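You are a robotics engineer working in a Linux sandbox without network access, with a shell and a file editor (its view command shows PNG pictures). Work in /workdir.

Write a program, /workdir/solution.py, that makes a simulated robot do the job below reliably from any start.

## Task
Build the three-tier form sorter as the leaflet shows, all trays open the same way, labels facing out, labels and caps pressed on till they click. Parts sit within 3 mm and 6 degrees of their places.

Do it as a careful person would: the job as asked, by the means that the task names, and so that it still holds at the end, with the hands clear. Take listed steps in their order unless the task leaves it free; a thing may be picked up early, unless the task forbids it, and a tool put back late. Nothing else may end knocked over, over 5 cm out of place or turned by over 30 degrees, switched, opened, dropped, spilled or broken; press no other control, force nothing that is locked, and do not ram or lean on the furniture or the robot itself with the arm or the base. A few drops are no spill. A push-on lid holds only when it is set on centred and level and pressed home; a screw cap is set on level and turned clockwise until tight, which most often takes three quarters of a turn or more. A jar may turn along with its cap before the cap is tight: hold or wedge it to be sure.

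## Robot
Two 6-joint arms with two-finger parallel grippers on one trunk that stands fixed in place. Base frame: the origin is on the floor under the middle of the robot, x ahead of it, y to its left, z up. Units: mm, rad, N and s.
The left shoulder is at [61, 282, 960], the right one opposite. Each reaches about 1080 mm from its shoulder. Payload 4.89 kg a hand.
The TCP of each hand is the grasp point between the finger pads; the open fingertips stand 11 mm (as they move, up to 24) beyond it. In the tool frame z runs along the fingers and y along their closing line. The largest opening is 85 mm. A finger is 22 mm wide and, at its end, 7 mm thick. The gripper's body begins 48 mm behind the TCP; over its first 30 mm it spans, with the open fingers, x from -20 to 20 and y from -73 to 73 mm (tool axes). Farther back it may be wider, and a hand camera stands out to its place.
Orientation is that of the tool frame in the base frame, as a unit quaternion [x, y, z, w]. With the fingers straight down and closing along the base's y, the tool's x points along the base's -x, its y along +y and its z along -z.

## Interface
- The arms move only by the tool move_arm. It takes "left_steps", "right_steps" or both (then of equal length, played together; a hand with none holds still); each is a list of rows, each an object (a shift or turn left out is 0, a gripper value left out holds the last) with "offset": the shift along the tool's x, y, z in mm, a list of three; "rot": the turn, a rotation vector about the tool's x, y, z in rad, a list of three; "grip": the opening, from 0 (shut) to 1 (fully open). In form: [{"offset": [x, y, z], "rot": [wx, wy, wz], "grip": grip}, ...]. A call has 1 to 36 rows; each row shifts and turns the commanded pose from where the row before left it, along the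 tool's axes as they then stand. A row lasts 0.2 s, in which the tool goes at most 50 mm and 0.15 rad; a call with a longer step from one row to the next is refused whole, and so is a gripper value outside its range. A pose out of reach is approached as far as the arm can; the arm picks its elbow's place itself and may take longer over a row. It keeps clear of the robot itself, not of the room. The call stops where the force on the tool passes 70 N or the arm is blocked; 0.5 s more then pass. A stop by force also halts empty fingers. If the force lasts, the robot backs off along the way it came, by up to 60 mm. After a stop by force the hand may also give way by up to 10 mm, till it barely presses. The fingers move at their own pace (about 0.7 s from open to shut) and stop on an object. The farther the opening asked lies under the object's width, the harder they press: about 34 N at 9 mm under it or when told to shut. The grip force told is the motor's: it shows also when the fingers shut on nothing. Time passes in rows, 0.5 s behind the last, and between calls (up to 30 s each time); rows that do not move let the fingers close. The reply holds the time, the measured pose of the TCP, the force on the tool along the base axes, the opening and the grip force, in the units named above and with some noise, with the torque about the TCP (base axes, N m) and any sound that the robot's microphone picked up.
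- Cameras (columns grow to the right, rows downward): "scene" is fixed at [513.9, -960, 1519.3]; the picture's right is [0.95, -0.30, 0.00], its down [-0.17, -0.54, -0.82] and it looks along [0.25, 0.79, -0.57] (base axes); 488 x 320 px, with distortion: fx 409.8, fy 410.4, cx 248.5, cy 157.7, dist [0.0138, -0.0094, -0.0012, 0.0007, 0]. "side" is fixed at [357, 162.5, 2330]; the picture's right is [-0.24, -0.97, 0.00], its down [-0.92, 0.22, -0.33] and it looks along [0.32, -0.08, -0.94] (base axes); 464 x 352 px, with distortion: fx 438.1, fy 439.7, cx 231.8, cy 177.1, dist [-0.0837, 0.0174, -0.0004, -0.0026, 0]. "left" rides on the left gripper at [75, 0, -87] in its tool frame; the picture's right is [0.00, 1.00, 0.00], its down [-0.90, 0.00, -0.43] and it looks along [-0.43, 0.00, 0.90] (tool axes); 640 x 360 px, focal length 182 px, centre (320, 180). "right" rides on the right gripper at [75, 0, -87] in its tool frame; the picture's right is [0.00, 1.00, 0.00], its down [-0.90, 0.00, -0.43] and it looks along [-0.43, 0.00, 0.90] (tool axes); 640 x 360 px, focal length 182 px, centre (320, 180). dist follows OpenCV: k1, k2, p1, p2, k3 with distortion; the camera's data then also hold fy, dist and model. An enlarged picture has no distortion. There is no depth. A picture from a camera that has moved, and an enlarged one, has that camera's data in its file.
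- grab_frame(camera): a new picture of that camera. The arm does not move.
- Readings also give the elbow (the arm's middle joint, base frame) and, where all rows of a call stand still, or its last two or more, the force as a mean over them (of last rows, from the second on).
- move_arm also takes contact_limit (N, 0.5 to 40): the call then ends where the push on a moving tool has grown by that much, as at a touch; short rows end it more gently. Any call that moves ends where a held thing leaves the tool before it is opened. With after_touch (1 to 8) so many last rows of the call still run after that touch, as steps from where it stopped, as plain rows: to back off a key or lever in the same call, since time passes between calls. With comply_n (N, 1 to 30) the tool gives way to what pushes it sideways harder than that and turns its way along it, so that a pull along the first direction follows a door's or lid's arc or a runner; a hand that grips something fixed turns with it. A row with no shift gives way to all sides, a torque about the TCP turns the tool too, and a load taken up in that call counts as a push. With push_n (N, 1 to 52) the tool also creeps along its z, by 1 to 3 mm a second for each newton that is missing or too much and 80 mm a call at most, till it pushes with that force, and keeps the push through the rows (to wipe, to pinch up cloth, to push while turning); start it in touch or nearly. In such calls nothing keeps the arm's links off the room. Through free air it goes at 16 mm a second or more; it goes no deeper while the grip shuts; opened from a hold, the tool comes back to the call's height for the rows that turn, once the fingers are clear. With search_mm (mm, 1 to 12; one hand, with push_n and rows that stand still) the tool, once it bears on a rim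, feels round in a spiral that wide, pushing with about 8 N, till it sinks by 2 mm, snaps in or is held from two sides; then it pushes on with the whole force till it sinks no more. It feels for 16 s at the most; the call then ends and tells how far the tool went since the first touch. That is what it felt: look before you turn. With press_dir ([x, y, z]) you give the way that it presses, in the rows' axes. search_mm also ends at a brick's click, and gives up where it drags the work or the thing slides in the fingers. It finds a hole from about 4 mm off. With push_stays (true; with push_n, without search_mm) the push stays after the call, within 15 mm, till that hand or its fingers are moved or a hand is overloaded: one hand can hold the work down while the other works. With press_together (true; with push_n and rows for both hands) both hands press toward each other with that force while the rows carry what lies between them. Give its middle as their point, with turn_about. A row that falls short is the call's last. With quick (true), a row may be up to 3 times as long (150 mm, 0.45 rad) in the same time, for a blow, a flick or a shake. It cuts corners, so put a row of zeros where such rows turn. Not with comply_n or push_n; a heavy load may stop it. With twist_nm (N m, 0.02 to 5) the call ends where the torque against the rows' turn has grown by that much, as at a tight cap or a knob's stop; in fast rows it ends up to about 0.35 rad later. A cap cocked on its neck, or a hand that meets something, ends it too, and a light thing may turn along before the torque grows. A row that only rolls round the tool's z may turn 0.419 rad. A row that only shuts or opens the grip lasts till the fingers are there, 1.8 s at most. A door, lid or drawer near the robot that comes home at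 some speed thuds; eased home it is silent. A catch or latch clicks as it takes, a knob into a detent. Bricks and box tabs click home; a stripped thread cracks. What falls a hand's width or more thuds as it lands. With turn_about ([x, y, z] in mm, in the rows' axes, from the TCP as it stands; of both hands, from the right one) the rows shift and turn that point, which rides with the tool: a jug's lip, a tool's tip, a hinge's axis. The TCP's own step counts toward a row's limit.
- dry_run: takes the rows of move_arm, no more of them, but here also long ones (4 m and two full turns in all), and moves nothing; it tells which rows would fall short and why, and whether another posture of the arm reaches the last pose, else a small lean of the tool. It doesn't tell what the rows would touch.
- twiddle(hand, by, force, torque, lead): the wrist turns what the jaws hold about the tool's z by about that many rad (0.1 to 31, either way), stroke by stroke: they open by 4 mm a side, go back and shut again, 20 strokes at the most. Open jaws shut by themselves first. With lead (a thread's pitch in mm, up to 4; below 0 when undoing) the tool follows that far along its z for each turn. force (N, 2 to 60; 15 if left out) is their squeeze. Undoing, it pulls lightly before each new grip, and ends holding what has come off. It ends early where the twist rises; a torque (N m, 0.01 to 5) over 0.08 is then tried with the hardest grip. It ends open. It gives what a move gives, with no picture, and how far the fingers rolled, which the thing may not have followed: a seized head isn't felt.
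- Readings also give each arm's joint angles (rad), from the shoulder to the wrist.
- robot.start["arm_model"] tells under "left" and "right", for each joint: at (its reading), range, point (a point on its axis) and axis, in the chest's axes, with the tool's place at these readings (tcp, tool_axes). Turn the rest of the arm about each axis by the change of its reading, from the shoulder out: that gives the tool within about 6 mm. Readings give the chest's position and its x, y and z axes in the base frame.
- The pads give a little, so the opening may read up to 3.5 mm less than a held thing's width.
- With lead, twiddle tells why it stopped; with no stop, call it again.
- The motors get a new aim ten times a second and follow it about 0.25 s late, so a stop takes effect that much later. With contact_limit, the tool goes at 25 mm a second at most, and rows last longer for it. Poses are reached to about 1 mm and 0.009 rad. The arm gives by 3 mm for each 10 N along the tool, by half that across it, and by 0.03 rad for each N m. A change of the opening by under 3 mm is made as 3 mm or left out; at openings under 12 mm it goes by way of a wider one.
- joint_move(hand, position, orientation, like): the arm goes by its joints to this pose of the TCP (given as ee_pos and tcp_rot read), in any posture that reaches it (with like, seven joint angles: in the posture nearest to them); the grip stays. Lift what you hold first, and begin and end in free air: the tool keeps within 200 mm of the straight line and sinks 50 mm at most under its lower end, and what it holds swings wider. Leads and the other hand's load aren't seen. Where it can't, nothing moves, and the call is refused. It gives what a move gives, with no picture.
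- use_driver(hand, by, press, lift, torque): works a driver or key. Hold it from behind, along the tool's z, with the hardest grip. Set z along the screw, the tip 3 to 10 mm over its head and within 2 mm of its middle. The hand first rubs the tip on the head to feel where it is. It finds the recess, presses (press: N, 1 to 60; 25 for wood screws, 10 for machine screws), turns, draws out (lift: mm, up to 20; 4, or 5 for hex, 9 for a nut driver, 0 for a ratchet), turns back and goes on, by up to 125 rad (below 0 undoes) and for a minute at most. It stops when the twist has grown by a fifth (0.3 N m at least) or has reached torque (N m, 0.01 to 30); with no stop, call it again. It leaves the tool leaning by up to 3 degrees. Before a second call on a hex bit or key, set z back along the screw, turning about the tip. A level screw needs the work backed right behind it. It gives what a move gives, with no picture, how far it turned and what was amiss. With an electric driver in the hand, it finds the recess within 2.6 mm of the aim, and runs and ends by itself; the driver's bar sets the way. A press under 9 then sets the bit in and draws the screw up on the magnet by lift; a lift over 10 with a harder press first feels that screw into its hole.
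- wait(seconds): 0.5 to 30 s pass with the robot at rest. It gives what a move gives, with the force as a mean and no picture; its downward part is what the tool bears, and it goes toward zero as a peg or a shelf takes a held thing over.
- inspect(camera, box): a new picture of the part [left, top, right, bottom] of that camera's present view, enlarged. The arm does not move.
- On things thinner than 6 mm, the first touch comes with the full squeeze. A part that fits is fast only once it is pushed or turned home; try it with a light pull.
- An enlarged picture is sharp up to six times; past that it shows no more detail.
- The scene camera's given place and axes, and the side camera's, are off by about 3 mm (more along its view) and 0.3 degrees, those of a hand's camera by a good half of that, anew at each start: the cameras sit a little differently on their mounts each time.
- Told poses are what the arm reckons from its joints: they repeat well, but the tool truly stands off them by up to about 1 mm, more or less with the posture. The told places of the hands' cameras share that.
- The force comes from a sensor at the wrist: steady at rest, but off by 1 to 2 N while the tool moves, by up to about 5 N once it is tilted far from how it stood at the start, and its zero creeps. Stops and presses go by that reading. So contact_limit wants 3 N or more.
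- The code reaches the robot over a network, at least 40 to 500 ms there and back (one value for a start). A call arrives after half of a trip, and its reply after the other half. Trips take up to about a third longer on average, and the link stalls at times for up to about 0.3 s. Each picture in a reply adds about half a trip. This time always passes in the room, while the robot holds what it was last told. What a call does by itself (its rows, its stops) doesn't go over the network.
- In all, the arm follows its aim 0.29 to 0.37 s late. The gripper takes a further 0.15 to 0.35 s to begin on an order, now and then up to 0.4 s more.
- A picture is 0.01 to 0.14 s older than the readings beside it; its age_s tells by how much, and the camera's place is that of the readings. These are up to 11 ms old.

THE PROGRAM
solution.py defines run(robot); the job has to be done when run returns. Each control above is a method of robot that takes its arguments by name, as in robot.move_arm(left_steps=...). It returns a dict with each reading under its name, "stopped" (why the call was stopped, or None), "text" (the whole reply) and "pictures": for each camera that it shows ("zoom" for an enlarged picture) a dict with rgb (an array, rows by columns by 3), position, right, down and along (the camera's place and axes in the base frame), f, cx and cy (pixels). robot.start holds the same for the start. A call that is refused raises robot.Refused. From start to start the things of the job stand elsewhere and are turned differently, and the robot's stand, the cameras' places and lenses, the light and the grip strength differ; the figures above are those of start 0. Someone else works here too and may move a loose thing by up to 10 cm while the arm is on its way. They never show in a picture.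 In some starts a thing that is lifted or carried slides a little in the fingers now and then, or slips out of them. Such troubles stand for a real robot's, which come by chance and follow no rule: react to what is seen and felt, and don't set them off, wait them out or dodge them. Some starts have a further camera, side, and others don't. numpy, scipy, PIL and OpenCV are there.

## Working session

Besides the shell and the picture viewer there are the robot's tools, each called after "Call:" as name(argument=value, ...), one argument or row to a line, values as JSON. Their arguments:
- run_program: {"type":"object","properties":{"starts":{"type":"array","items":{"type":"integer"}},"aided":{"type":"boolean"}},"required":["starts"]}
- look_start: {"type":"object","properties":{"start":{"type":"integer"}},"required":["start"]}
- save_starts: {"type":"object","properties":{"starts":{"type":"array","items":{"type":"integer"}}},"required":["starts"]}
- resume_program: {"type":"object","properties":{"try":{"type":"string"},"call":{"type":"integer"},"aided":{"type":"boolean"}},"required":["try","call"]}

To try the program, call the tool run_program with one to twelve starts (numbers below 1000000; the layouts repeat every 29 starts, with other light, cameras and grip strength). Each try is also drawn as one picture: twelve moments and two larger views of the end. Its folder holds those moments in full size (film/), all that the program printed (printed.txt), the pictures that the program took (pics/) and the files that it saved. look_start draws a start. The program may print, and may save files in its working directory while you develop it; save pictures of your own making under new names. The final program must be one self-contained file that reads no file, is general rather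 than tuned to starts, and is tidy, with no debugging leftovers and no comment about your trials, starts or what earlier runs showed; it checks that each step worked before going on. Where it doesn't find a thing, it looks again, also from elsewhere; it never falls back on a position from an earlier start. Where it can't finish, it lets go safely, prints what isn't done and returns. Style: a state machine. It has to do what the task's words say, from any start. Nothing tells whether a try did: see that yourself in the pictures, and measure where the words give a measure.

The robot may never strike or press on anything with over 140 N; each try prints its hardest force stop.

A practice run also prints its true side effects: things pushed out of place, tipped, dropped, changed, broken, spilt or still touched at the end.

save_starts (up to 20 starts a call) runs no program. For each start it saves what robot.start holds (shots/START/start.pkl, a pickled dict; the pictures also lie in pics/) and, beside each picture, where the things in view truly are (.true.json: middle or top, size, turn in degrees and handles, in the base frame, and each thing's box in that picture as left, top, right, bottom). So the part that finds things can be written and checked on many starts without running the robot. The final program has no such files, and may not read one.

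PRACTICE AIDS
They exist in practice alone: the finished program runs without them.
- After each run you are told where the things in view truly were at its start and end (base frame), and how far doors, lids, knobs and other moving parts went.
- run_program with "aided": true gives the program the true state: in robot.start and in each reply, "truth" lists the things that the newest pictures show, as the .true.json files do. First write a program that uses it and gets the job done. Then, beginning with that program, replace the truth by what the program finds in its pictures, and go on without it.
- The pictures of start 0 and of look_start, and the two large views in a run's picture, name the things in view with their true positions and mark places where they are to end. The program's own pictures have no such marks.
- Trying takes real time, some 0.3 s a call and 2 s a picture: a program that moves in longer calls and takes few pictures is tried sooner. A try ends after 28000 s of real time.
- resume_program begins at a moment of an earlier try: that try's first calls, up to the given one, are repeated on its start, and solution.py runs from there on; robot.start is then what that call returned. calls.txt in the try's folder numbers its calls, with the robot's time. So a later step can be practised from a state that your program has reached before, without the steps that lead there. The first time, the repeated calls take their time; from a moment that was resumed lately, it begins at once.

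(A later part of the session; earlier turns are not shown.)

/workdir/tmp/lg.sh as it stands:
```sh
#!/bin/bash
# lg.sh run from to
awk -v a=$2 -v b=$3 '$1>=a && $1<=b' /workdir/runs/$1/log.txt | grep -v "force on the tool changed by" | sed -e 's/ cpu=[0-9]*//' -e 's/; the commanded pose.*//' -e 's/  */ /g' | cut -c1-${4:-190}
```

```bash
cd /workdir; cat dev/i_plan.py
```

```text
# ---------------------------------------------------------------- planning

Move = collections.namedtuple("Move", "arm pick hold width spare risk place final")
SPARE = 7
HEADROOM = 58.0
SLIDE = 18.0
REGRIP = 3.0
STAGES = [(740, 300), (740, -280), (620, 300), (620, 60), (620, -250)]
TOOL_AXES = np.array([turn(turn(Z * heading)[:, 0] * tilt) @ turn(Z * roll) @ DOWN
                      for tilt, count in ((0, 1), (0.3, 6), (0.6, 10), (0.9, 12))
                      for heading in np.arange(count) * 2 * np.pi / count
                      for roll in np.arange(12) * np.pi / 6])


def raised(poses, by):
    """Tool poses drawn back upward within the plane of their finger pads."""
    closing = poses[..., :3, 1]
    poses = poses.copy()
    poses[..., :3, 3] += by * unit(Z - closing * closing[..., 2:])
    return poses


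class Planner:
    """Chooses holds, routes and places to look from."""

    def __init__(self, bench, arms):
        self.bench, self.arms = bench, arms
        self.misses = []

    def other(self, arm):
        return self.arms[1 - self.arms.index(arm)]

    def link_gaps(self, arm, q, bodies):
        """The least gap of the arm's links to the bodies, with more leeway for all but the backdrop."""
        links, radii = arm.link_balls(q)
        work = [body for body in bodies if all(body is not each for each in self.bench.backdrop)]
        return np.minimum(clearance(links, radii + 7, work, 30.0), clearance(links, radii, self.bench.backdrop, 30.0))

    def reach_costs(self, arm, tools, bodies):
        """How awkward each tool pose is for the arm; infinite where it can't stand or rise."""
        q, room = arm.posture(tools)
        room = np.minimum(room, arm.posture(frame(Z * HEADROOM) @ tools)[1])
        costs = np.where(room > 0.04, 2 * np.exp(-np.maximum(room, 0) / 0.12), np.inf)
        able = np.isfinite(costs)
        if able.any():
            body = hand_balls(30)[hand_balls(30)[:, 3] > 14]
            above = np.hstack([placed(tools[able], body[:, :3]) + share * HEADROOM * Z for share in (0.5, 1)])
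            gap = np.minimum(self.link_gaps(arm, q[able], bodies),
                             3 * clearance(above, np.tile(body[:, 3], 2) + 2, bodies, 10.0))
            across = np.maximum(-arm.kinematics.side * tools[able, 1, 3], 0) / 250
            costs[able] += np.where(gap > 0, 0.5 - gap / 60 + 1.5 * np.exp(-np.abs(gap) / 3) + across, np.inf)
        return costs

    def hand_costs(self, tools, widths, bodies, spare, margin):
        """How cramped, steep and hard to watch each hold is, whichever arm takes it."""
        gaps = np.full(len(tools), -9.0)
        for width in np.unique(widths):
            balls = grip_balls(int(width), spare)
            near = np.flatnonzero((widths == width) & (tools[:, 2, 2] < -0.2))
            lowest = (tools[near, 2, :3] @ balls[:, :3].T - balls[:, 3]).min(1) + tools[near, 2, 3]
            near = near[lowest > TABLE_HEIGHT + margin]
            if len(near):
                gaps[near] = clearance(placed(tools[near], balls[:, :3]), balls[:, 3], bodies, 10.0)
        tilt = np.arccos(np.clip(-tools[:, 2, 2], -1, 1))
        sight = np.arccos(np.clip(-tools[:, 2, :3] @ unit((-75, 0, 100)), -1, 1))
        costs = 2.5 * np.exp(-np.maximum(gaps, 0) / 2.5) + 0.8 * tilt ** 2 + (sight - 0.55) ** 2
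        return np.where(gaps > margin, costs, np.inf)

    def hold_costs(self, kind, pose, holds, widths, bodies, spare=SPARE, margin=1.2):
        """The cost (arm, hold) of holding a part that lies so, and the tool's pose for each."""
        tools = ((pose @ kind.turns)[:, None] @ holds).reshape(-1, 4, 4)
        hand = self.hand_costs(tools, np.tile(np.rint(widths), len(kind.turns)), bodies, spare, margin)
        costs, able = np.full((len(self.arms), len(tools)), np.inf), np.isfinite(hand)
        if able.any():
            for row, arm in zip(costs, self.arms):
                row[able] = hand[able] + self.reach_costs(arm, tools[able], bodies)
        costs = costs.reshape(len(self.arms), len(kind.turns), len(holds))
        return costs.min(1), pose @ kind.turns[costs.argmin(1)] @ holds

    def first_costs(self, part, pose, spare):
        """The cost (arm, hold) of each way to pick a part up, and the tool's pose for each."""
        kind = part.kind
        costs, picks = self.hold_costs(kind, pose, kind.holds, kind.widths, self.bench.obstacles(part), spare)
        for miss in self.misses:
            costs += 3 * (np.abs(picks - miss) < frame((6, 6, 6), 0.15) + 0.01).all((2, 3))
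        return costs + kind.costs, picks

    def stages(self, part, rests):
        """Poses in which the part may be laid down to be taken anew; one that rolls, well off the edge."""
        spots, found = self.bench.clearings(part), []
        if part.shape.round and self.bench.inland(spots).any():
            spots = spots[self.bench.inland(spots)]
        nearest = {np.hypot(spots[:, 0] - x, 0.5 * (spots[:, 1] - y)).argmin() for x, y in STAGES if len(spots)}
        for spot in spots[sorted(nearest)]:
            found += [flat_frame(*spot, yaw) @ rest for rest in rests
                      for yaw in yaw_of(self.bench.table) + np.arange(12) * np.pi / 6]
        return found

    def plan(self, part, goal, fall=0.0):
        """The first move of the cheapest way to bring a part to its goal, or None.

        Where the direct way is poor, the part may be laid down and taken anew, several times over.
        It may then be let go so far above the surface as the fall says.
        """
        kind, bodies = part.kind, self.bench.obstacles(part)
        first, picks = self.first_costs(part, part.pose, SPARE)
        last = to_go = self.hold_costs(kind, goal, kind.holds, kind.widths, bodies)[0]
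        rests = [shifted(rest, fall * Z) for rest in kind.rests]
        stages = self.stages(part, rests) if (first + last).min() > 7 and part.shape.size < 100 else []
        if stages:
            costs = np.array([self.hold_costs(kind, stage, kind.holds, kind.widths, bodies)[0]
                              + 0.5 * ~self.bench.inland(stage[:3, 3]) for stage in stages])
            for _ in range(3):
                onward = (costs + kind.costs + to_go).min((1, 2)) + REGRIP
                by_way = costs + onward[:, None, None]
                to_go = np.minimum(last, by_way.min(0))
        a, h = np.unravel_index((first + to_go).argmin(), first.shape)
        note("plan", part.name, first[a, h], to_go[a, h], (first + last).min(), kind.costs[h])
        if not np.isfinite(first[a, h] + to_go[a, h]):
            return None
        final = last[a, h] <= to_go[a, h]
        return Move(self.arms[a], picks[a, h], inverse(part.pose) @ picks[a, h], kind.widths[h], SPARE,
                    first[a, h], goal if final else stages[by_way[:, a, h].argmin()], final)

    def fishing(self, part):
        """A rough move that only takes a part out into the open, or None.

        The fingers shut on it as it lies, so it may turn between them.
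        """
        kind, middle, moves = part.kind, part.pose[:3, 3], []
        if part in self.bench.caps:
            options = [(frame(middle + Z), 17, 0.0)]
        else:
            options = [(frame(middle, turn(Z * skew) @ part.pose[:3, :3]), SPARE + round(35 * abs(skew)),
                        6 * abs(skew)) for skew in (0, -0.25, 0.25, -0.5, 0.5)]
        for pose, spare, penalty in options:
            costs, picks = self.first_costs(part, pose, spare)
            a, h = np.unravel_index((costs + kind.costs).argmin(), costs.shape)
            if np.isfinite(costs[a, h]):
                moves.append(Move(self.arms[a], picks[a, h], inverse(pose) @ picks[a, h], kind.widths[h],
                                  spare, costs[a, h] + penalty, None, False))
        note("fishing", part.name, *[move.risk for move in moves])
        return min(moves, key=lambda move: move.risk, default=None)

    def meeting(self, giver, goal):
        """How the other hand may take the giver's load over in the air: the giver's pose and a Move."""
        part, taker = giver.load, self.other(giver)
        kind, bodies = part.kind, self.bench.obstacles(part)
        last = self.hold_costs(kind, goal, kind.holds, kind.widths, bodies)[0][self.arms.index(taker)]
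        theirs, mine = hand_balls(round(giver.opening) + 10), hand_balls(30)
        best = (np.inf,)
        for h, flip in itertools.product(np.flatnonzero(np.isfinite(last)), kind.turns):
            hold = flip @ kind.holds[h]
            apart = np.linalg.norm(apply(hold, mine[:, :3])[:, None] - apply(giver.hold, theirs[:, :3]), axis=2)
            spread = angle_between(hold[:3, 2], giver.hold[:3, 2])
            if (apart - mine[:, 3:] - theirs[:, 3]).min() < 10 or spread < 1.1:
                continue
            R = axes_from(-Z, giver.kinematics.side * Y) @ axes_from(
                hold[:3, 2] + giver.hold[:3, 2], hold[:3, 2] - giver.hold[:3, 2]).T
            for back in (60, 140):
                pose = frame(self.bench.trays[0].pose[:3, 3] + (-back, 0, 270), R)
                cost = last[h] + kind.costs[h] + sum(self.reach_costs(arm, (pose @ grasp)[None], bodies)[0]
                                                     for arm, grasp in ((giver, giver.hold), (taker, hold)))
                if cost < best[0]:
                    best = cost, pose @ giver.hold, Move(taker, pose @ hold, hold, kind.widths[h], 26, cost, goal, True)
        if not np.isfinite(best[0]):
            raise Setback(f"no way is found to hand the {part.name} over")
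        return best[1:]

    def dragging(self, part):
        """How shut fingertips may bear on a cornered part and draw it out: arm, pose and way; or None."""
        if part is self.bench.divider:
            return self.shoving(part)
        bodies, middle = self.bench.obstacles(part), apply(part.pose, part.shape.middle)
        way = self.freest(part, [turn(Z * angle)[:, 0] for angle in np.arange(16) * np.pi / 8], (8, 16, 30))[0]
        for lead in (0, 4, 8):
            column = middle + np.arange(40, -1, -0.5)[:, None] * Z
            top = column[np.argmax(part.shape.distance(apply(inverse(part.pose), column)) < 0)]
            found = self.pressing(top + lead * way, bodies)
            if found is not None:
                return (*found, way)
        return None

    def shoving(self, part):
        """How shut fingertips may stand behind a plate's end to push it along: arm, pose and way; or None."""
        along = unit(part.pose[:3, 1] * (1, 1, 0))
        for way in self.freest(part, [along, -along], range(20, 161, 20)):
            behind = apply(part.pose, -np.sign(way @ along) * part.shape.most * Y) - 16 * way
            behind[2] = max(behind[2] - 4, self.bench.levels(behind[None], part)[0] + 2.5)
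            found = self.pressing(behind, self.bench.obstacles())
            if found is not None and apply(inverse(self.bench.table), part.pose[:3, 3] + 64 * way)[0] > 40:
                return (*found, way)
        return None

    def freest(self, part, ways, steps):
        """These level ways out from a part, the one with the most room at these distances first."""
        ways, middle = np.array(ways), apply(part.pose, part.shape.middle)
        walls = [body for body in self.bench.obstacles(part) if body[1] is not self.bench.table]
        room = sum(clearance((middle + step * ways + height * Z)[:, None], 0.0, walls, 12 + height)
                   for step in steps for height in (0, 20, 100))
        return ways[np.argsort(-room)]

    def placing(self, arm, places):
        """The best of these places for the arm's load, turned as suits the hold; or None."""
        part, k = arm.load, self.arms.index(arm)
        bodies, best = self.bench.obstacles(part), (np.inf, None)
        for place in places:
            costs, tools = self.hold_costs(part.kind, place, arm.hold[None], [arm.opening], bodies, margin=-0.5)
            if costs[k, 0] < best[0]:
                best = costs[k, 0], tools[k, 0] @ inverse(arm.hold)
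        return best[1]

    def laying(self, arm, like):
        """A pose in the open for the arm's load, leaning as in the pose given; or None."""
        balls = arm.hand_balls()
        lowest = (apply(like @ arm.hold, balls[:, :3])[:, 2] - balls[:, 3]).min()
        return self.placing(arm, self.stages(arm.load, [frame(Z * (like[2, 3] - lowest + 1), like[:3, :3])]))

    def spare(self, tool, width, bodies, most):
        """How much wider than a part the fingers can stand at this pose."""
        spares = [spare for spare in (36, 24, 16, 11, SPARE) if spare <= most]
        gaps = [clearance(placed(tool[None], balls[:, :3]), balls[:, 3], bodies, 3.0)[0]
                for balls in (grip_balls(round(width), spare) for spare in spares)]
        return next(spare for spare, gap in zip(spares, gaps) if gap >= gaps[-1] - 0.1)

    def gaps(self, arm, tools, balls):
        """The least gap of the arm, its hand and its load to all else, for each tool pose.

        A load wants more room below it, since it may slide down in the fingers.
        """
        q, room = arm.posture(tools)
        bodies, other = self.bench.obstacles(arm.load), self.other(arm)
        hand = placed(tools, balls[:, :3])
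        links, radii = arm.link_balls(q)
        gaps = np.minimum(clearance(hand, balls[:, 3], bodies, 30.0), self.link_gaps(arm, q, bodies) + 10)
        load = hand[:, balls[:, 3] == 0]
        if load.size:
            gaps = np.minimum(gaps, np.maximum(clearance(load - SLIDE * Z, 0.0, bodies, 30.0), 0) + 5)
        theirs, their_radii = other.link_balls(other.kinematics.solve(other.pose)[0])
        coarse = hand_balls(round(other.opening))[::4]
        theirs = np.vstack([theirs[0], apply(other.pose, coarse[:, :3])])
        their_radii = np.append(their_radii, coarse[:, 3] + 15)
        mine, radii = np.hstack([links, hand[:, ::3]]), np.append(radii, balls[::3, 3] + 10)
        apart = np.linalg.norm(mine[:, :, None] - theirs, axis=3) - radii[:, None] - their_radii
        least = min(arm.posture(arm.pose[None])[1][0] - 0.02, 0.0)
        return np.where(room > least, np.minimum(gaps, apart.min((1, 2))), -100.0)

    def legs(self, arm, A, B):
        """The straight way from one pose to another, if the arm can follow it, else the joints' way."""
        distance, angle = gap_between(A, B)
        shares = np.linspace(0, 1, 2 + int(max(distance / 15, angle / 0.06)))
        straight = np.array([blend(A, B, share) for share in shares])
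        q, room = arm.kinematics.solve(straight)
        if room.min() >= min(room[0], room[-1], 0.1) - 0.02 and np.abs(np.diff(q, axis=0)).max() < 0.2:
            return straight
        shares = np.linspace(0, 1, 2 + int(np.abs(q[-1] - q[0]).sum() / 0.05))
        curved = arm.kinematics.links(q[0] + shares[:, None] * (q[-1] - q[0]))[0]
        curved[0], curved[-1] = A, B
        return curved

    def route(self, arm, goal, opening=None):
        """Legs from where the arm stands to the goal that keep clear of all that is known."""
        start, balls = arm.pose, arm.hand_balls()
        if opening is not None:
            balls = np.vstack([balls, hand_balls(round(opening))])
        ends = np.maximum(self.gaps(arm, np.array([start, goal]), balls), (-25, 0))
        best, margin = None, -3.0
        for ways in self.ways(arm, start, goal) if arm.load is None else self.laden_ways(arm, start, goal):
            if len(ways) > 2 and arm.kinematics.solve(ways[1:-1])[1].min() < 0.02:
                continue
            legs = [self.legs(arm, a, b) for a, b in zip(ways, ways[1:])]
            tools = np.concatenate(legs)
            away = [np.linalg.norm(tools[:, :3, 3] - end[:3, 3], axis=1) for end in (start, goal)]
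            needed = np.minimum(18, np.minimum(ends[0] + 0.15 * away[0], ends[1] + 0.15 * away[1]) - 1)
            gaps = self.gaps(arm, tools[1:], balls)
            worst = (np.where(gaps > 10, np.maximum(gaps - needed[1:], -2), gaps - needed[1:])).min()
            if worst >= 0:
                return legs
            if worst > margin:
                best, margin = legs, worst
        if best is None:
            raise Setback(f"the {arm.hand} arm finds no free way")
        return best

    def laden_ways(self, arm, start, goal):
        """Corners for routes with a load: those first on which it stays low and well over the table."""
        def hazard(a, b):
            distance, angle = gap_between(a, b)
            inland, _, height = apply(inverse(self.bench.table), np.linspace(a[:3, 3], b[:3, 3], 5)).T
            return (3 + max(distance / ROW_SHIFT, angle / ROW_TURN)) * np.exp(-2.5 * inland / height).mean()

        found = list(self.ways(arm, start, goal))
        for share, lift in itertools.product((0.3, 0.55), (15, 65, 140)):
            up = shifted(start, lift * Z)
            turned = frame(up[:3, 3] + share * (goal - start)[:3, 3] * (1, 1, 0), goal[:3, :3])
            if self.gaps(arm, self.legs(arm, up, turned), arm.hand_balls()).min() > 18:
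                found += [[start, up, *rest] for rest in itertools.islice(self.ways(arm, turned, goal), 7)]
        return sorted(found, key=lambda corners: sum(map(hazard, corners, corners[1:])))

    def ways(self, arm, start, goal):
        """Corners for routes, the likeliest first."""
        def over(pose, level, back):
            inward = unit((arm.kinematics.base - pose[:3, 3]) * (1, 1, 0))
            return shifted(pose, max(level - pose[2, 3], 0) * Z + back * inward)

        yield [start, goal]
        low = min(start[2, 3], goal[2, 3])
        for back in (0, 45, 110):
            for level in low + np.array([45, 90, 140, 200, 260, 330]):
                lifted = [over(pose, level, back * (level > pose[2, 3])) for pose in (start, goal)]
                yield [start] + [up for up, end in zip(lifted, (start, goal)) if up[2, 3] > end[2, 3]] + [goal]
        for level in (0, 80, 160):
            for (x, z), y in itertools.product(((520, 330), (690, 220)), (200, 330, 60)):
                middle = frame((x, arm.kinematics.side * y, TABLE_HEIGHT + z), blend(start, goal, 0.5)[:3, :3])
                yield [start, over(start, start[2, 3] + level + 1, 0.3 * level), middle,
                       over(goal, goal[2, 3] + level + 1, 0.3 * level), goal]

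    def vantage(self, arm, point, distance, merit, bodies):
        """A tool pose whose camera shows the point, from a direction that has merit; or None."""
        ways = np.array([turn(Z * heading) @ (math.sin(slant), 0, math.cos(slant))
                         for slant, count in ((0, 1), (0.3, 8), (0.6, 16), (0.85, 16))
                         for heading in np.arange(count) * 2 * np.pi / count])
        worth = np.array([merit(way) if in_sight(point[None], point + 400 * way, bodies)[0] else -np.inf
                          for way in ways])
        camera = arm.camera(np.eye(4))
        sight = -(ways @ TOOL_AXES) @ camera[:3, :3]
        across, down = (sight[..., k] / np.maximum(sight[..., 2], 1e-3) for k in (0, 1))
        axes, way = np.nonzero((np.abs(across) < 0.8) & (down > -0.65) & (down < -0.08) & np.isfinite(worth))
        tools = np.tile(np.eye(4), (len(way), 1, 1))
        tools[:, :3, :3] = TOOL_AXES[axes]
        tools[:, :3, 3] = point + distance * ways[way] - TOOL_AXES[axes] @ camera[:3, 3]
        q, room = arm.kinematics.solve(tools)
        effort = np.abs(q - arm.kinematics.solve(arm.pose)[0]).max(1, initial=0)
        order = np.argsort(0.25 * effort + 0.15 * np.abs(across[axes, way]) - worth[way])
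        order = order[room[order] > 0.1]
        for first in range(0, min(len(order), 600), 60):
            batch = tools[order[first:first + 60]]
            free = self.gaps(arm, batch, arm.hand_balls()) > 20
            if free.any():
                return batch[free.argmax()]
        return None

    def pressing(self, point, bodies):
        """The arm and the pose with which shut fingertips best bear on a point from above, or None."""
        R = np.array([turn(Z * heading) @ turn(X * tilt) @ DOWN for heading in np.arange(24) * np.pi / 12
                      for tilt in (0, -0.2, 0.2, -0.35, 0.35, -0.5, 0.5, -0.65, 0.65, -0.8, 0.8)])
        tips = np.column_stack([np.zeros(len(R)), -6 * np.sign(R[:, 2, 1].round(3)), np.full(len(R), finger_tip(0))])
        tools, balls = np.tile(np.eye(4), (len(R), 1, 1)), hand_balls(0)
        tools[:, :3, :3], tools[:, :3, 3] = R, point - np.einsum("nij,nj->ni", R, tips)
        gaps = clearance(placed(tools, balls[:, :3]), balls[:, 3], bodies, 12.0)
        cramp = np.where(gaps > 1.5, 2 - gaps / 6, np.inf) + 3 * (1 - R[:, 2, 2] ** 2)
        costs = np.array([cramp + self.reach_costs(arm, tools, bodies) + np.linalg.norm(arm.pose[:3, 3] - point) / 800
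                          + 0.1 * np.abs(arm.kinematics.solve(tools)[0] - arm.kinematics.solve(arm.pose)[0]).max(1)
                          for arm in self.arms])
        a, k = np.unravel_index(costs.argmin(), costs.shape)
        return (self.arms[a], tools[k]) if np.isfinite(costs[a, k]) else None
```

```bash
cd /workdir; cat dev/j_eyes.py
```

```text
# ----------------------------------------------------------------- looking

OVERVIEWS = [((620, 230, 1050), 0.35), ((540, 190, 1130), 0.5), ((680, 260, 1100), 0.25)]
PARKING = (420, 300, 1070)
PATCHES = {"label": (9, 330, 2600, 26), "cap": (11, 130, 1000), "tray": (20, 6000, 200000)}
SEARCH_SPOTS = [(0, 0, 0), (-190, 0, 0), (190, 0, 0)] + [
    (x, side * y, 0) for x in (-105, 105) for y in (170, 360, 520) for side in (-1, 1)]


class Eyes:
    """Takes the hands' cameras to where they are needed and keeps the bench up to date."""

    def __init__(self, bench, arms, planner):
        self.bench, self.arms, self.planner = bench, arms, planner
        self.duds = []

    def view(self, arm, point=None, radius=0.0):
        picture = arm.picture(point, radius)
        hands = [(hand_shape(round(min(each.opening + 0.8, 85))), each.pose) for each in self.arms]
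        return View(picture, told_camera(picture) @ arm.trim, hands)

    def bring(self, arm, pose, opening=None):
        """Takes an arm to a pose by a free way."""
        if opening is not None and abs(opening - arm.opening) < 3:
            opening = None
        arm.travel(self.planner.route(arm, pose, opening), opening)

    def park(self, arm):
        """Takes an empty hand out of the way."""
        place = np.array(PARKING) * (1, arm.kinematics.side, 1)
        if np.linalg.norm(arm.pose[:3, 3] - place) > 20:
            roll = arm.kinematics.solve(arm.pose)[0][0, 5]
            upright = turn(Z * np.clip(roll, -1.5, 1.5) * -arm.kinematics.side) @ DOWN
            self.bring(arm, frame(place, upright))

    def look_from(self, point, distance, merit, *without):
        """Brings the handier camera to bear on a point; gives the arm, or None."""
        bodies = self.bench.solids(*without) + self.bench.backdrop
        for arm in sorted(self.arms, key=lambda each: -each.kinematics.side * point[1]):
            if arm.load is None:
                if self.planner.other(arm).load is None:
                    self.park(self.planner.other(arm))
                pose = self.planner.vantage(arm, point, distance, merit, bodies)
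                if pose is not None:
                    self.bring(arm, pose)
                    return arm
        return None

    def overview(self, attempt):
        """Takes both hands high over the table's front."""
        place, pitch = OVERVIEWS[attempt % len(OVERVIEWS)]
        for arm in sorted(self.arms, key=lambda each: each.kinematics.side * each.pose[1, 3]):
            self.bring(arm, frame(np.array(place) * (1, arm.kinematics.side, 1), turn(-Y * pitch) @ DOWN), 85)

    def locate_tray(self, tray, level, arms, views):
        """The pose of a level tray, or None; enlarged pictures tell which way it opens."""
        pose = find_tray(tray, views, level)
        if pose is None:
            return None
        close = [self.view(arm, pose[:3, 3], 135) for arm in arms]
        keep("tray", part=tray.name, views=close, bodies=[], pose=pose)
        return tray_facing(tray, pose, close, self.bench.solids(tray))

    def review(self, attempt):
        """Makes sure where the tower stands and, with both hands free, the racks and their trays."""
        bench, top = self.bench, self.bench.top_tray()
        free = all(arm.load is None for arm in self.arms)
        if free:
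            self.overview(attempt)
            arms = self.arms
            packed = [tray for tray in bench.things() if tray in bench.trays and not tray.stray and tray.seat is None]
        else:
            arms = [self.look_from(top.pose[:3, 3] + TRAY_HEIGHT * Z, 330, lambda way: 3 * way[2])]
            arms, packed = [arm for arm in arms if arm is not None], []
        views = [self.view(arm) for arm in arms]
        for tray in [top, *packed]:
            pose = self.refit(tray, views, (3, 3, 0.5, 0, 0, 0.02), 0.55)
            if pose is None:
                pose = self.locate_tray(tray, tray.pose[2, 3], arms, views)
            if tray is not top:
                tray.pose, tray.sure = tray.pose if pose is None else pose, pose is not None
            elif pose is not None:
                bench.move_tower(pose @ flat_frame(0, 0, 0, np.pi * (pose[:3, 0] @ top.pose[:3, 0] < 0)))
        for arm in self.arms if free else ():
            self.review_rack(arm, views)

    def still_seated(self, part):
        """Whether a built-in part is seen in its seat, from where the hands stand or else from close by."""
        point = part.pose[:3, 3]

        def seen_by(arm):
            views = [self.view(arm, point, part.shape.size + 15)]
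            return self.refit(part, views, (1.5, 1.5, 1, 0, 0, 0), 0.45) is not None

        if any(map(seen_by, sorted(self.arms, key=lambda arm: gap_between(arm.pose, part.pose)[0]))):
            return True
        arm = self.look_from(point, 200, lambda way: -4 * abs(angle_between(way, Z) - 0.6), part)
        return arm is None or seen_by(arm)

    def review_rack(self, arm, views):
        """Follows the rack on an arm's side, if it has been shoved."""
        shape, pose = self.bench.racks[arm.kinematics.side]
        bodies = [body for body in self.bench.solids() if body[1] is not pose]
        found = find_shoved(shape, pose, views, bodies)
        if found is not None:
            close = [self.view(arm, apply(found, (x, 0, RAIL_TOP)), 90) for x in (-70, 70)]
            self.bench.move_rack(arm.kinematics.side, fit(shape, found, close, (3, 3, 0.3, 0, 0, 0.02), bodies).pose)

    def survey(self, attempt):
        """Finds the table, the trays, the racks with what they hold, and the loose parts."""
        bench = self.bench
        self.overview(attempt)
        for arm in self.arms:
            arm.calibrate()
        views = [self.view(arm) for arm in self.arms]
        bench.table = find_table(views, TABLE_HEIGHT)
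        bench.racks = {}
        bench.backdrop = find_backdrop(views, bench.table, 385)
        for part in bench.parts:
            part.lose()
        for tray, level in zip(bench.trays, TABLE_HEIGHT + np.array([0, BOARD_TOP, BOARD_TOP])):
            tray.pose, tray.sure = self.locate_tray(tray, level, self.arms, views), True
            if tray.pose is None:
                raise Setback(f"the {tray.name} is not seen")
            tray.homes["rack"] = tray.pose
        for side in (-1, 1):
            views += self.survey_rack(side, attempt)
        self.sight(views)
        keep('survey', part='', views=views, bodies=bench.solids(), pose=None)

    def survey_rack(self, side, attempt):
        bench, views = self.bench, []
        along, across = bench.table[:3, 0], bench.table[:3, 1]
        base = bench.trays[0].pose[:3, 3]
        middle = base + side * 410 * across + 30 * Z
        for lean in (-0.45, 0.3):
            wanted = unit(Z + lean * along - side * 0.2 * (1 + attempt) * across)
            arm = self.look_from(middle, 280, lambda way: 6 * way @ wanted)
            if arm is not None:
                views += [self.view(arm, middle + step * along, 95) for step in (-80, 80)]
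        views += [self.view(arm)] if arm is not None else []
        guess = find_rack(views, bench.table, base, side)
        if guess is None:
            raise Setback("a rack is not seen")
        rack = fit(rack_shape(side), guess, views, (4, 4, 0.3, 0, 0, 0.02), bench.solids()).pose
        bench.racks[side] = rack_shape(side), rack
        stock = [(bench.risers, frame((x, 0, RAIL_TOP + 20)), 2) for x in RAIL_RISERS]
        stock += [(bench.caps, frame((x, 0, RAIL_TOP + 7)), 2) for x in RAIL_CAPS]
        stock += [([bench.divider], flat_frame(0, -HOLDER_Y, BOARD_TOP + 20, np.pi / 2), 15)] * (side < 0)
        for parts, slot, play in stock:
            part = next((each for each in parts if each.pose is None), None)
            if part is not None:
                found = fit(part.shape, rack @ slot, views, (play, 2, 0.5, 0, 0, 0), bench.solids(), rack[:3, :3])
                note("stock", part.name, found.pose, found.share, found.count, self.painted(part, found.pose, views))
                if found.share > 0.45 and self.painted(part, found.pose, views) > 0.6:
                    part.pose, part.sure, part.homes["rack"] = found.pose, True, found.pose
        return views

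    def painted(self, part, pose, views):
        """The share of a label's or a cap's visible bulk that shows its colour."""
        if part.colour == "pale" or part in self.bench.trays:
            return 1.0
        points, bodies = apply(pose, 0.75 * part.shape.points), self.bench.solids(part)
        window = 18 * (part in self.bench.labels)
        shown = [view.shows(part.colour, points[view.sees(points, bodies)], window) for view in views]
        return float(np.concatenate(shown).mean()) if sum(map(len, shown)) > 5 else 0.0

    def sightings(self, part, views):
        """Places where the views show a patch like the part that no known thing accounts for."""
        bench = self.bench
        known = [apply(other.pose, other.shape.points) for other in bench.things()
                 if other.sure and (other.colour == part.colour or other is bench.divider)]
        known.append(apply(bench.backdrop[1][1], LEAFLET * (1, 0.98, 0.95) + 14 * Z))
        points = []
        for view in views:
            for uv in view.blobs(part.colour, TABLE_HEIGHT + 12, *PATCHES[part.name.split()[-1]], known=known):
                ray = view.rays(uv)
                point = bench.surface(view.eye, ray)
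                if point is not None and point[2] > TABLE_HEIGHT - 2:
                    point = point + ray * 9 / min(ray[2], -0.3)
                    if self.worth_a_look(part, point):
                        points.append(point)
        places, points = [], np.reshape(points, (-1, 3))
        while len(points):
            near = np.linalg.norm(points[:, None] - points, axis=2) < 1.1 * part.shape.size
            group = near[near.sum(1).argmax()]
            places.append((int(group.sum()), points[group].mean(0)))
            points = points[~group]
        return places

    def worth_a_look(self, part, point):
        """Whether a point is open from above, and neither a like part's place nor tried before."""
        bench = self.bench
        taken = [other.pose[:3, 3] for other in bench.things(part) if other.name == part.name]
        return (clearance(point[None, None], 0.0, bench.backdrop, 1.0)[0] > -12
                and all(np.linalg.norm(point - other) > 14 for other in self.duds + taken)
                and (part in bench.trays or bench.levels(point[None], part)[0] < point[2] + 35))

    def sight(self, views):
        """Gives rough places to those labels and caps that have none."""
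        bench = self.bench
        for parts in [[label] for label in bench.labels] + [bench.caps]:
            missing = [part for part in parts if part.pose is None]
            for count, point in self.sightings(missing[0], views) if missing else ():
                note("sighting", parts[0].name, count, point)
                if missing and count >= 2 and self.worth_a_look(missing[0], point):
                    missing.pop(0).pose = frame(point)

    def leads(self, part, spot, views, least):
        """Rough poses round a spot in which the views may show the part, the likeliest first."""
        bench, poses = self.bench, []
        if part.colour != "pale":
            poses += [frame(point) for _, point in self.sightings(part, views)]
        spots = open_spots(bench.solids(), spot, 135, round(3 * grain(part.shape.size)))
        spots = spots[~bench.by_colour(part, spots) & (clearance(spots[:, None], 0.0, bench.backdrop) > 20)]
        if len(spots) and len(views) > 1:
            found = spot_by_edges(part, spots, views, bench.solids())
            note("by edges", *[x for merit, pose in found[:3] for x in (merit, pose[:3, 3])])
            poses += [pose for merit, pose in found[:3] if merit > least]
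        return poses

    def search(self, part, attempt):
        """Looks for a part, first where it was last seen and then ever farther from there."""
        bench, tower = self.bench, self.bench.trays[0].pose
        start = apply(bench.table, (250, -250, 0)) if part.last_seen is None else part.last_seen
        spots = [start] + sorted(apply(tower, SEARCH_SPOTS), key=lambda spot: np.linalg.norm(spot - start))
        self.duds = []
        for spot in np.array(spots):
            spot[2] = max(bench.levels(spot[None])[0], TABLE_HEIGHT) + 8
            outward = unit((spot - tower[:3, 3] - X) * (1, 1, 0))
            views = []
            for side in (-1, 1):
                wanted = unit(Z + 0.45 * turn(Z * side * (1.0 + 0.4 * (attempt % 3))) @ outward)
                arm = self.look_from(spot, 280, lambda way: 6 * way @ wanted)
                if arm is not None:
                    views.append(self.view(arm, spot, 110 + part.shape.size))
            keep("search", part=part.name, views=views, bodies=bench.solids(), pose=None, spot=spot)
            if self.at_home(part, views):
                return
            for pose in self.leads(part, spot, views, 1.7 - 0.3 * attempt):
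                if self.worth_a_look(part, pose[:3, 3]):
                    part.pose = pose
                    self.examine(part)
                    if part.sure:
                        return

    def at_home(self, part, views):
        """Whether the views show the part in a hole or a slot that takes it; its pose is then set."""
        for home in part.homes.values():
            spread, least = ((6, 6, 2, 0, 0, 0), 0.56) if part.shape.round else ((3, 14, 2, 0, 0.02, 0.02), 0.66)
            found = fit(part.shape, home, views, spread, self.bench.solids(part), home[:3, :3])
            note("at home", part.name, found.pose[:3, 3] - home[:3, 3], found.share, found.count)
            if found.share > least and found.count > 120 and self.painted(part, found.pose, views) > 0.6:
                part.pose, part.sure, part.doubtful = found.pose, True, False
                return True
        return False

    def examine(self, part):
        """Looks at a sighted part from several sides, till it is clear how it lies or that it isn't there."""
        bench, views, guess = self.bench, [], None
        point, size = part.pose[:3, 3].copy(), max(part.shape.size, 32)

        def merit(way):
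            apart = min([angle_between(way, view.eye - point) for view in views] + [0.9])
            sideways = 0.0 if guess is None else abs(way @ guess.pose[:3, 2])
            return 2 * apart + sideways - 2 * abs(angle_between(way, Z) - 0.62)

        for _ in range(5):
            arm = self.look_from(point, 128 + 1.8 * size, merit, part)
            if arm is None:
                break
            views.append(self.view(arm, point, size + 30))
            if len(views) >= 3:
                if self.at_home(part, views):
                    return
                guess = self.recognise(part, views)
                if guess is None or not part.doubtful:
                    break
                point = part.pose[:3, 3]
        keep("examine", part=part.name, point=point, views=views, bodies=bench.solids(part), pose=part.pose)
        if guess is None:
            self.duds.append(point)
            part.lose()
        self.sight(views)
        for other in bench.things(part):
            if not other.sure and np.linalg.norm(other.pose[:3, 3] - point) < 50:
                self.recognise(other, views)
                other.sure = other.sure and not other.doubtful

    def recognise(self, part, views):
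        """Takes the pose that the views show for a sighted part; gives the Guess, or None."""
        bench, point, size = self.bench, part.pose[:3, 3], part.shape.size
        bodies = bench.solids(part)
        spots = open_spots(bodies, point, size + 25, round(3 * grain(size)))
        by_colour = bench.by_colour(part, point[None])[0]
        guess = identify(part, spots, views, bodies, by_colour) if len(spots) else None
        if guess is None or guess.merit < 1.5:
            note("unrecognised", part.name, point, guess and guess.merit)
            part.sure = False
            return None
        pose, part.doubtful = bench.settled(part, guess.pose), guess.margin < 0.12
        if part in bench.labels + bench.trays:
            facing = (tray_facing if part in bench.trays else label_facing)(part, pose, views, bodies)
            pose, part.doubtful = (pose, True) if facing is None else (facing, False)
        elif part in bench.caps:
            part.doubtful |= np.abs(pose[2, :3]).max() < 0.9999 and not part.laid_out
        part.pose, part.sure = pose, True
        note("recognised", part.name, part.pose, guess.merit, guess.margin, guess.flat, part.doubtful)
        return guess

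    def refit(self, part, views, spread, least=0.35):
        """Fits a part where it is thought to be; gives the pose, or None if it isn't there."""
        found = fit(part.shape, part.pose, views, spread, self.bench.solids(part))
        painted = self.painted(part, found.pose, views)
        note("refit", part.name, found.pose[:3, 3] - part.pose[:3, 3], rotvec(found.pose[:3, :3] @ part.pose[:3, :3].T), found.share, found.count, painted)
        keep("refit", part=part.name, views=views, prior=part.pose, pose=found.pose, bodies=self.bench.solids(part))
        return found.pose if found.share > least and found.count > 12 and painted > 0.4 else None

    def close_view(self, arm, part, margin=15):
        """What a hand sees of a part that it holds or stands over."""
        return self.view(arm, None if part.shape.size > 50 else part.pose[:3, 3], part.shape.size + margin)

    def line_up(self, arm, support, from_aside):
        """Looks at the arm's load near its seat, and gives the pose of the tray that takes it.

        A load that has moved in the fingers is also looked at from aside.
        """
        part, spread = arm.load, (4, 4, 1, 0.004, 0.004, 0.02)
        whole = self.view(arm)
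        if part in self.bench.trays:
            corners = sorted(apply(support.pose, [(x, y, TRAY_HEIGHT) for x, y in HOLES]),
                             key=lambda corner: -np.linalg.norm(corner - part.pose[:3, 3]))
            views, close = [whole] + [self.view(arm, corner, 60) for corner in corners[:2]], [whole]
        else:
            close = [self.view(arm, part.pose[:3, 3] - Z * (0.4 * part.kind.entry + 5), part.shape.size + 16)]
            views = [whole, *close]
        found = self.refit(support, views, spread, 0.45)
        if found is None or from_aside or self.in_hand(arm, close):
            aside = self.side_views(arm)
            seen = self.refit(support, aside, spread, 0.45)
            found = seen if found is None else found
            if found is None:
                raise Setback(f"the {support.name} is not where it was")
            for view in aside if seen is not None else ():
                view.move(found @ inverse(seen) @ view.camera)
                close.append(view)
            self.in_hand(arm, close)
        return found

    def side_views(self, arm):
        """What the other hand sees of this arm's load and of what lies under it."""
        part, along = arm.load, self.bench.table[:3, 0]
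        across = -arm.kinematics.side * self.bench.table[:3, 1]
        tray = part in self.bench.trays
        point = part.pose[:3, 3] + (90 * across - 15 * Z) * tray
        wanted = unit(across + 0.8 * Z - 0.3 * along)
        helper = self.look_from(point, 240, lambda way: 5 * way @ wanted, part)
        if helper is None:
            return []
        if tray:
            return [self.view(helper, point - 30 * across + step * along, 85) for step in (-55, 55)]
        return [self.view(helper), self.view(helper, point, part.shape.size + 25)]

    def in_hand(self, arm, views):
        """Brings the hold on the arm's load up to date; tells whether it has moved in the fingers."""
        part, bodies, R = arm.load, self.bench.solids(arm.load), arm.pose[:3, :3]
        pose, pads = arm.pose @ inverse(arm.grasp), apply(arm.pose, (0, 0, finger_tip(arm.opening) - 8))
        play, droop = (1.0, 0.03) if part in self.bench.trays else (0.3, 0.01)

        def fitted(guess, down, aside, along, angle):
            return fit(part.shape, guess, views, (aside, play, along, droop, angle, 0.01), bodies,
                       R @ axes_from(down, Y), pads)

        close = found = fitted(pose, arm.plumb, 1.2, 0.6, 0.01 if part in self.bench.labels else 0.04)
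        least = close.share + (0.14 if len(views) == 1 else 0.05)
        ways = [arm.plumb] + [arm.downward()] * (angle_between(arm.plumb, arm.downward()) > 0.3)
        others = [(arm.plumb, fitted(arm.pose @ inverse(arm.hold), arm.plumb, 1.5, 1.2, 0.04))]
        others += [(down, fitted(shifted(pose, slide * R @ down), down, 2.5, 4.5, 0.2))
                   for down in ways for slide in np.arange(0, min(part.shape.size, 36), 6)]
        for down, wide in others:
            sunk = (apply(wide.pose @ inverse(pose), pads) - pads) @ R @ down
            worth = wide.share - max(0.002 * sunk, -0.04 * sunk)
            if worth > least:
                found, least = wide, worth
        D = inverse(arm.pose) @ found.pose @ arm.grasp
        note("in hand", part.name, found.pose[:3, 3] - pose[:3, 3], rotvec(D[:3, :3]), close.share, found.share, found.count)
        keep("hand", part=part.name, views=views, prior=pose, pose=found.pose, bodies=[], tool=arm.pose, opening=arm.opening, plumb=arm.plumb)
        if found.share < 0.36:
            raise Setback(f"the {part.name} is not seen in the hand")
        part.pose, arm.hold = found.pose, inverse(found.pose) @ arm.pose
        return found is not close
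```

```bash
cd /workdir; ls runs/031_start69/c05[0-2]*.pkl; tmp/lg.sh 031_start69 490 530 170; cat dev/e3.py; cat dev/e8.py
```

```text
runs/031_start69/c0502.pkl
runs/031_start69/c0509.pkl
runs/031_start69/c0515.pkl
runs/031_start69/c0521.pkl
 490 SETBACK the left arm finds no free way 
 490 == recover t=936
 494 refit red tray [-1.4 0.2 -0.4] [-0.0 0.0 -0.0] 0.73 1224 1.00
 494 shoved [-0.8 -0.0 -0.1] 0.87 0.86 438
 494 shoved [0.4 0.7 -0.1] 0.81 0.82 516
 494 == choose t=942
 494 plan divider 1.79 2.78 4.57 0.73
 494 move divider right 1.79 4.00 True <741.9 -301.9 792.9 x[-0.76 -0.05 -0.64] z[ 0.64 0.05 -0.77]> <874.7 133.4 915.0 x[1. 0.06 0. ] z[0. 0. 1.]>
 494 == fetch t=942
 498 refit divider [-0.6 -3.5 -0.0] [-0.001 -0.0 0.078] 0.28 128 1.00
 498 SETBACK the divider is not where it was 
 498 == recover t=952
 502 refit red tray [0.9 -0.0 -0.6] [-0.0 0.0 -0.001] 0.74 1150 1.00
 502 shoved [-0.4 0.7 -0.0] 0.85 0.84 297
 502 shoved [0.0 -0.6 -0.1] 0.69 0.69 630
 502 == choose t=958
 502 == examine t=958
 509 at home divider [-1.6 4.7 2.7] 0.35 360
 509 at home divider [0.0 0.0 0.0] 0.00 0
 509 recognised divider <766.8 -289.7 757.7 x[ 0.03 -0.4 -0.92] z[ 0.07 -0.92 0.4 ]> 1.52 0.43 False False
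 509 == choose t=972
 509 plan divider inf 2.25 inf 0.70
 509 plan divider inf 2.25 inf 0.70
 509 fishing divider
 509 == drag t=972
 509 drag right <766.8 -288.6 784.6 x[-1. 0. 0.] z[ 0. 0.2 -0.98]> [-1.0 0.0 0.0]
 515 == choose t=994
 515 == examine t=994
 521 at home divider [-3.0 -4.1 -0.5] 0.15 266
 521 at home divider [0.0 0.0 0.0] 0.00 0
 521 unrecognised divider [766.8 -289.7 757.7] 1.33
 521 == choose t=1004
 521 == search t=1004
 525 at home divider [7.1 -5.3 -1.2] 0.40 192
 525 at home divider [0.0 0.0 0.0] 0.00 0
 525 by edges 1.50 [778.3 -323.4 792.6] 1.35 [729.0 -314.7 768.3] 1.32 [838.9 -329.5 760.8]
 529 at home divider [-2.3 -3.6 0.4] 0.52 295
 529 at home divider [0.0 0.0 0.0] 0.00 0
 529 by edges 1.31 [740.3 -297.2 752.0] 1.22 [841.4 -267.5 747.9] 1.19 [588.4 -189.8 749.7]
def run(robot):
    b=B(robot)
    r=robot.grab_frame(camera='side')
    r=robot.grab_frame(camera='scene')
    r=robot.inspect(camera='side',box=[0,130,160,300])
    r=robot.grab_frame(camera='left')
def run(robot):
    b=Rig(robot); L='left'; R='right'
    T={t['name']:t for t in robot.start['truth']}
    g,r=np.array(T['green form tray']['centre']),np.array(T['red form tray']['centre'])
    d=g-r; yaw=math.atan2(-d[0],d[1]); c=(g+r)/2
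    F=flat_frame(c[0],c[1],740,yaw)@frame((-210,0,0))
    def both(A,B):
        ra=b.rows(b.cmd[L],A,45,.14,False); rb=b.rows(b.cmd[R],B,45,.14,False); n=max(len(ra),len(rb))
        b.upd(robot.move_arm(left_steps=ra+[{}]*(n-len(ra)),right_steps=rb+[{}]*(n-len(rb)))); b.cmd={h:b.pose(h) for h in HANDS}
    both(tool(620,230,1050,0,20),tool(620,-230,1050,0,20))
    for h in HANDS: b.grab(h,'first')
    for x in (120,300,480):
        P={h:apply(F,[x,s*410,0]) for h,s in ((L,1),(R,-1))}
        both(camview(P[L],360,0,{120:0,300:10,480:25}[x],22,up=15),camview(P[R],360,0,{120:0,300:10,480:25}[x],-22,up=15))
        for h in HANDS: b.look(h,P[h],210,f'tile{x}')
        b.look(L,apply(F,[x,20,0]),230,f'mid{x}')
        if x==300:
            for h in HANDS: b.grab(h,'second')
    for h in HANDS:
        for sy in (-1,1): b.look(h,apply(b.pose(h),[0,sy*45,5]),20,'finger')
    b.save()
```

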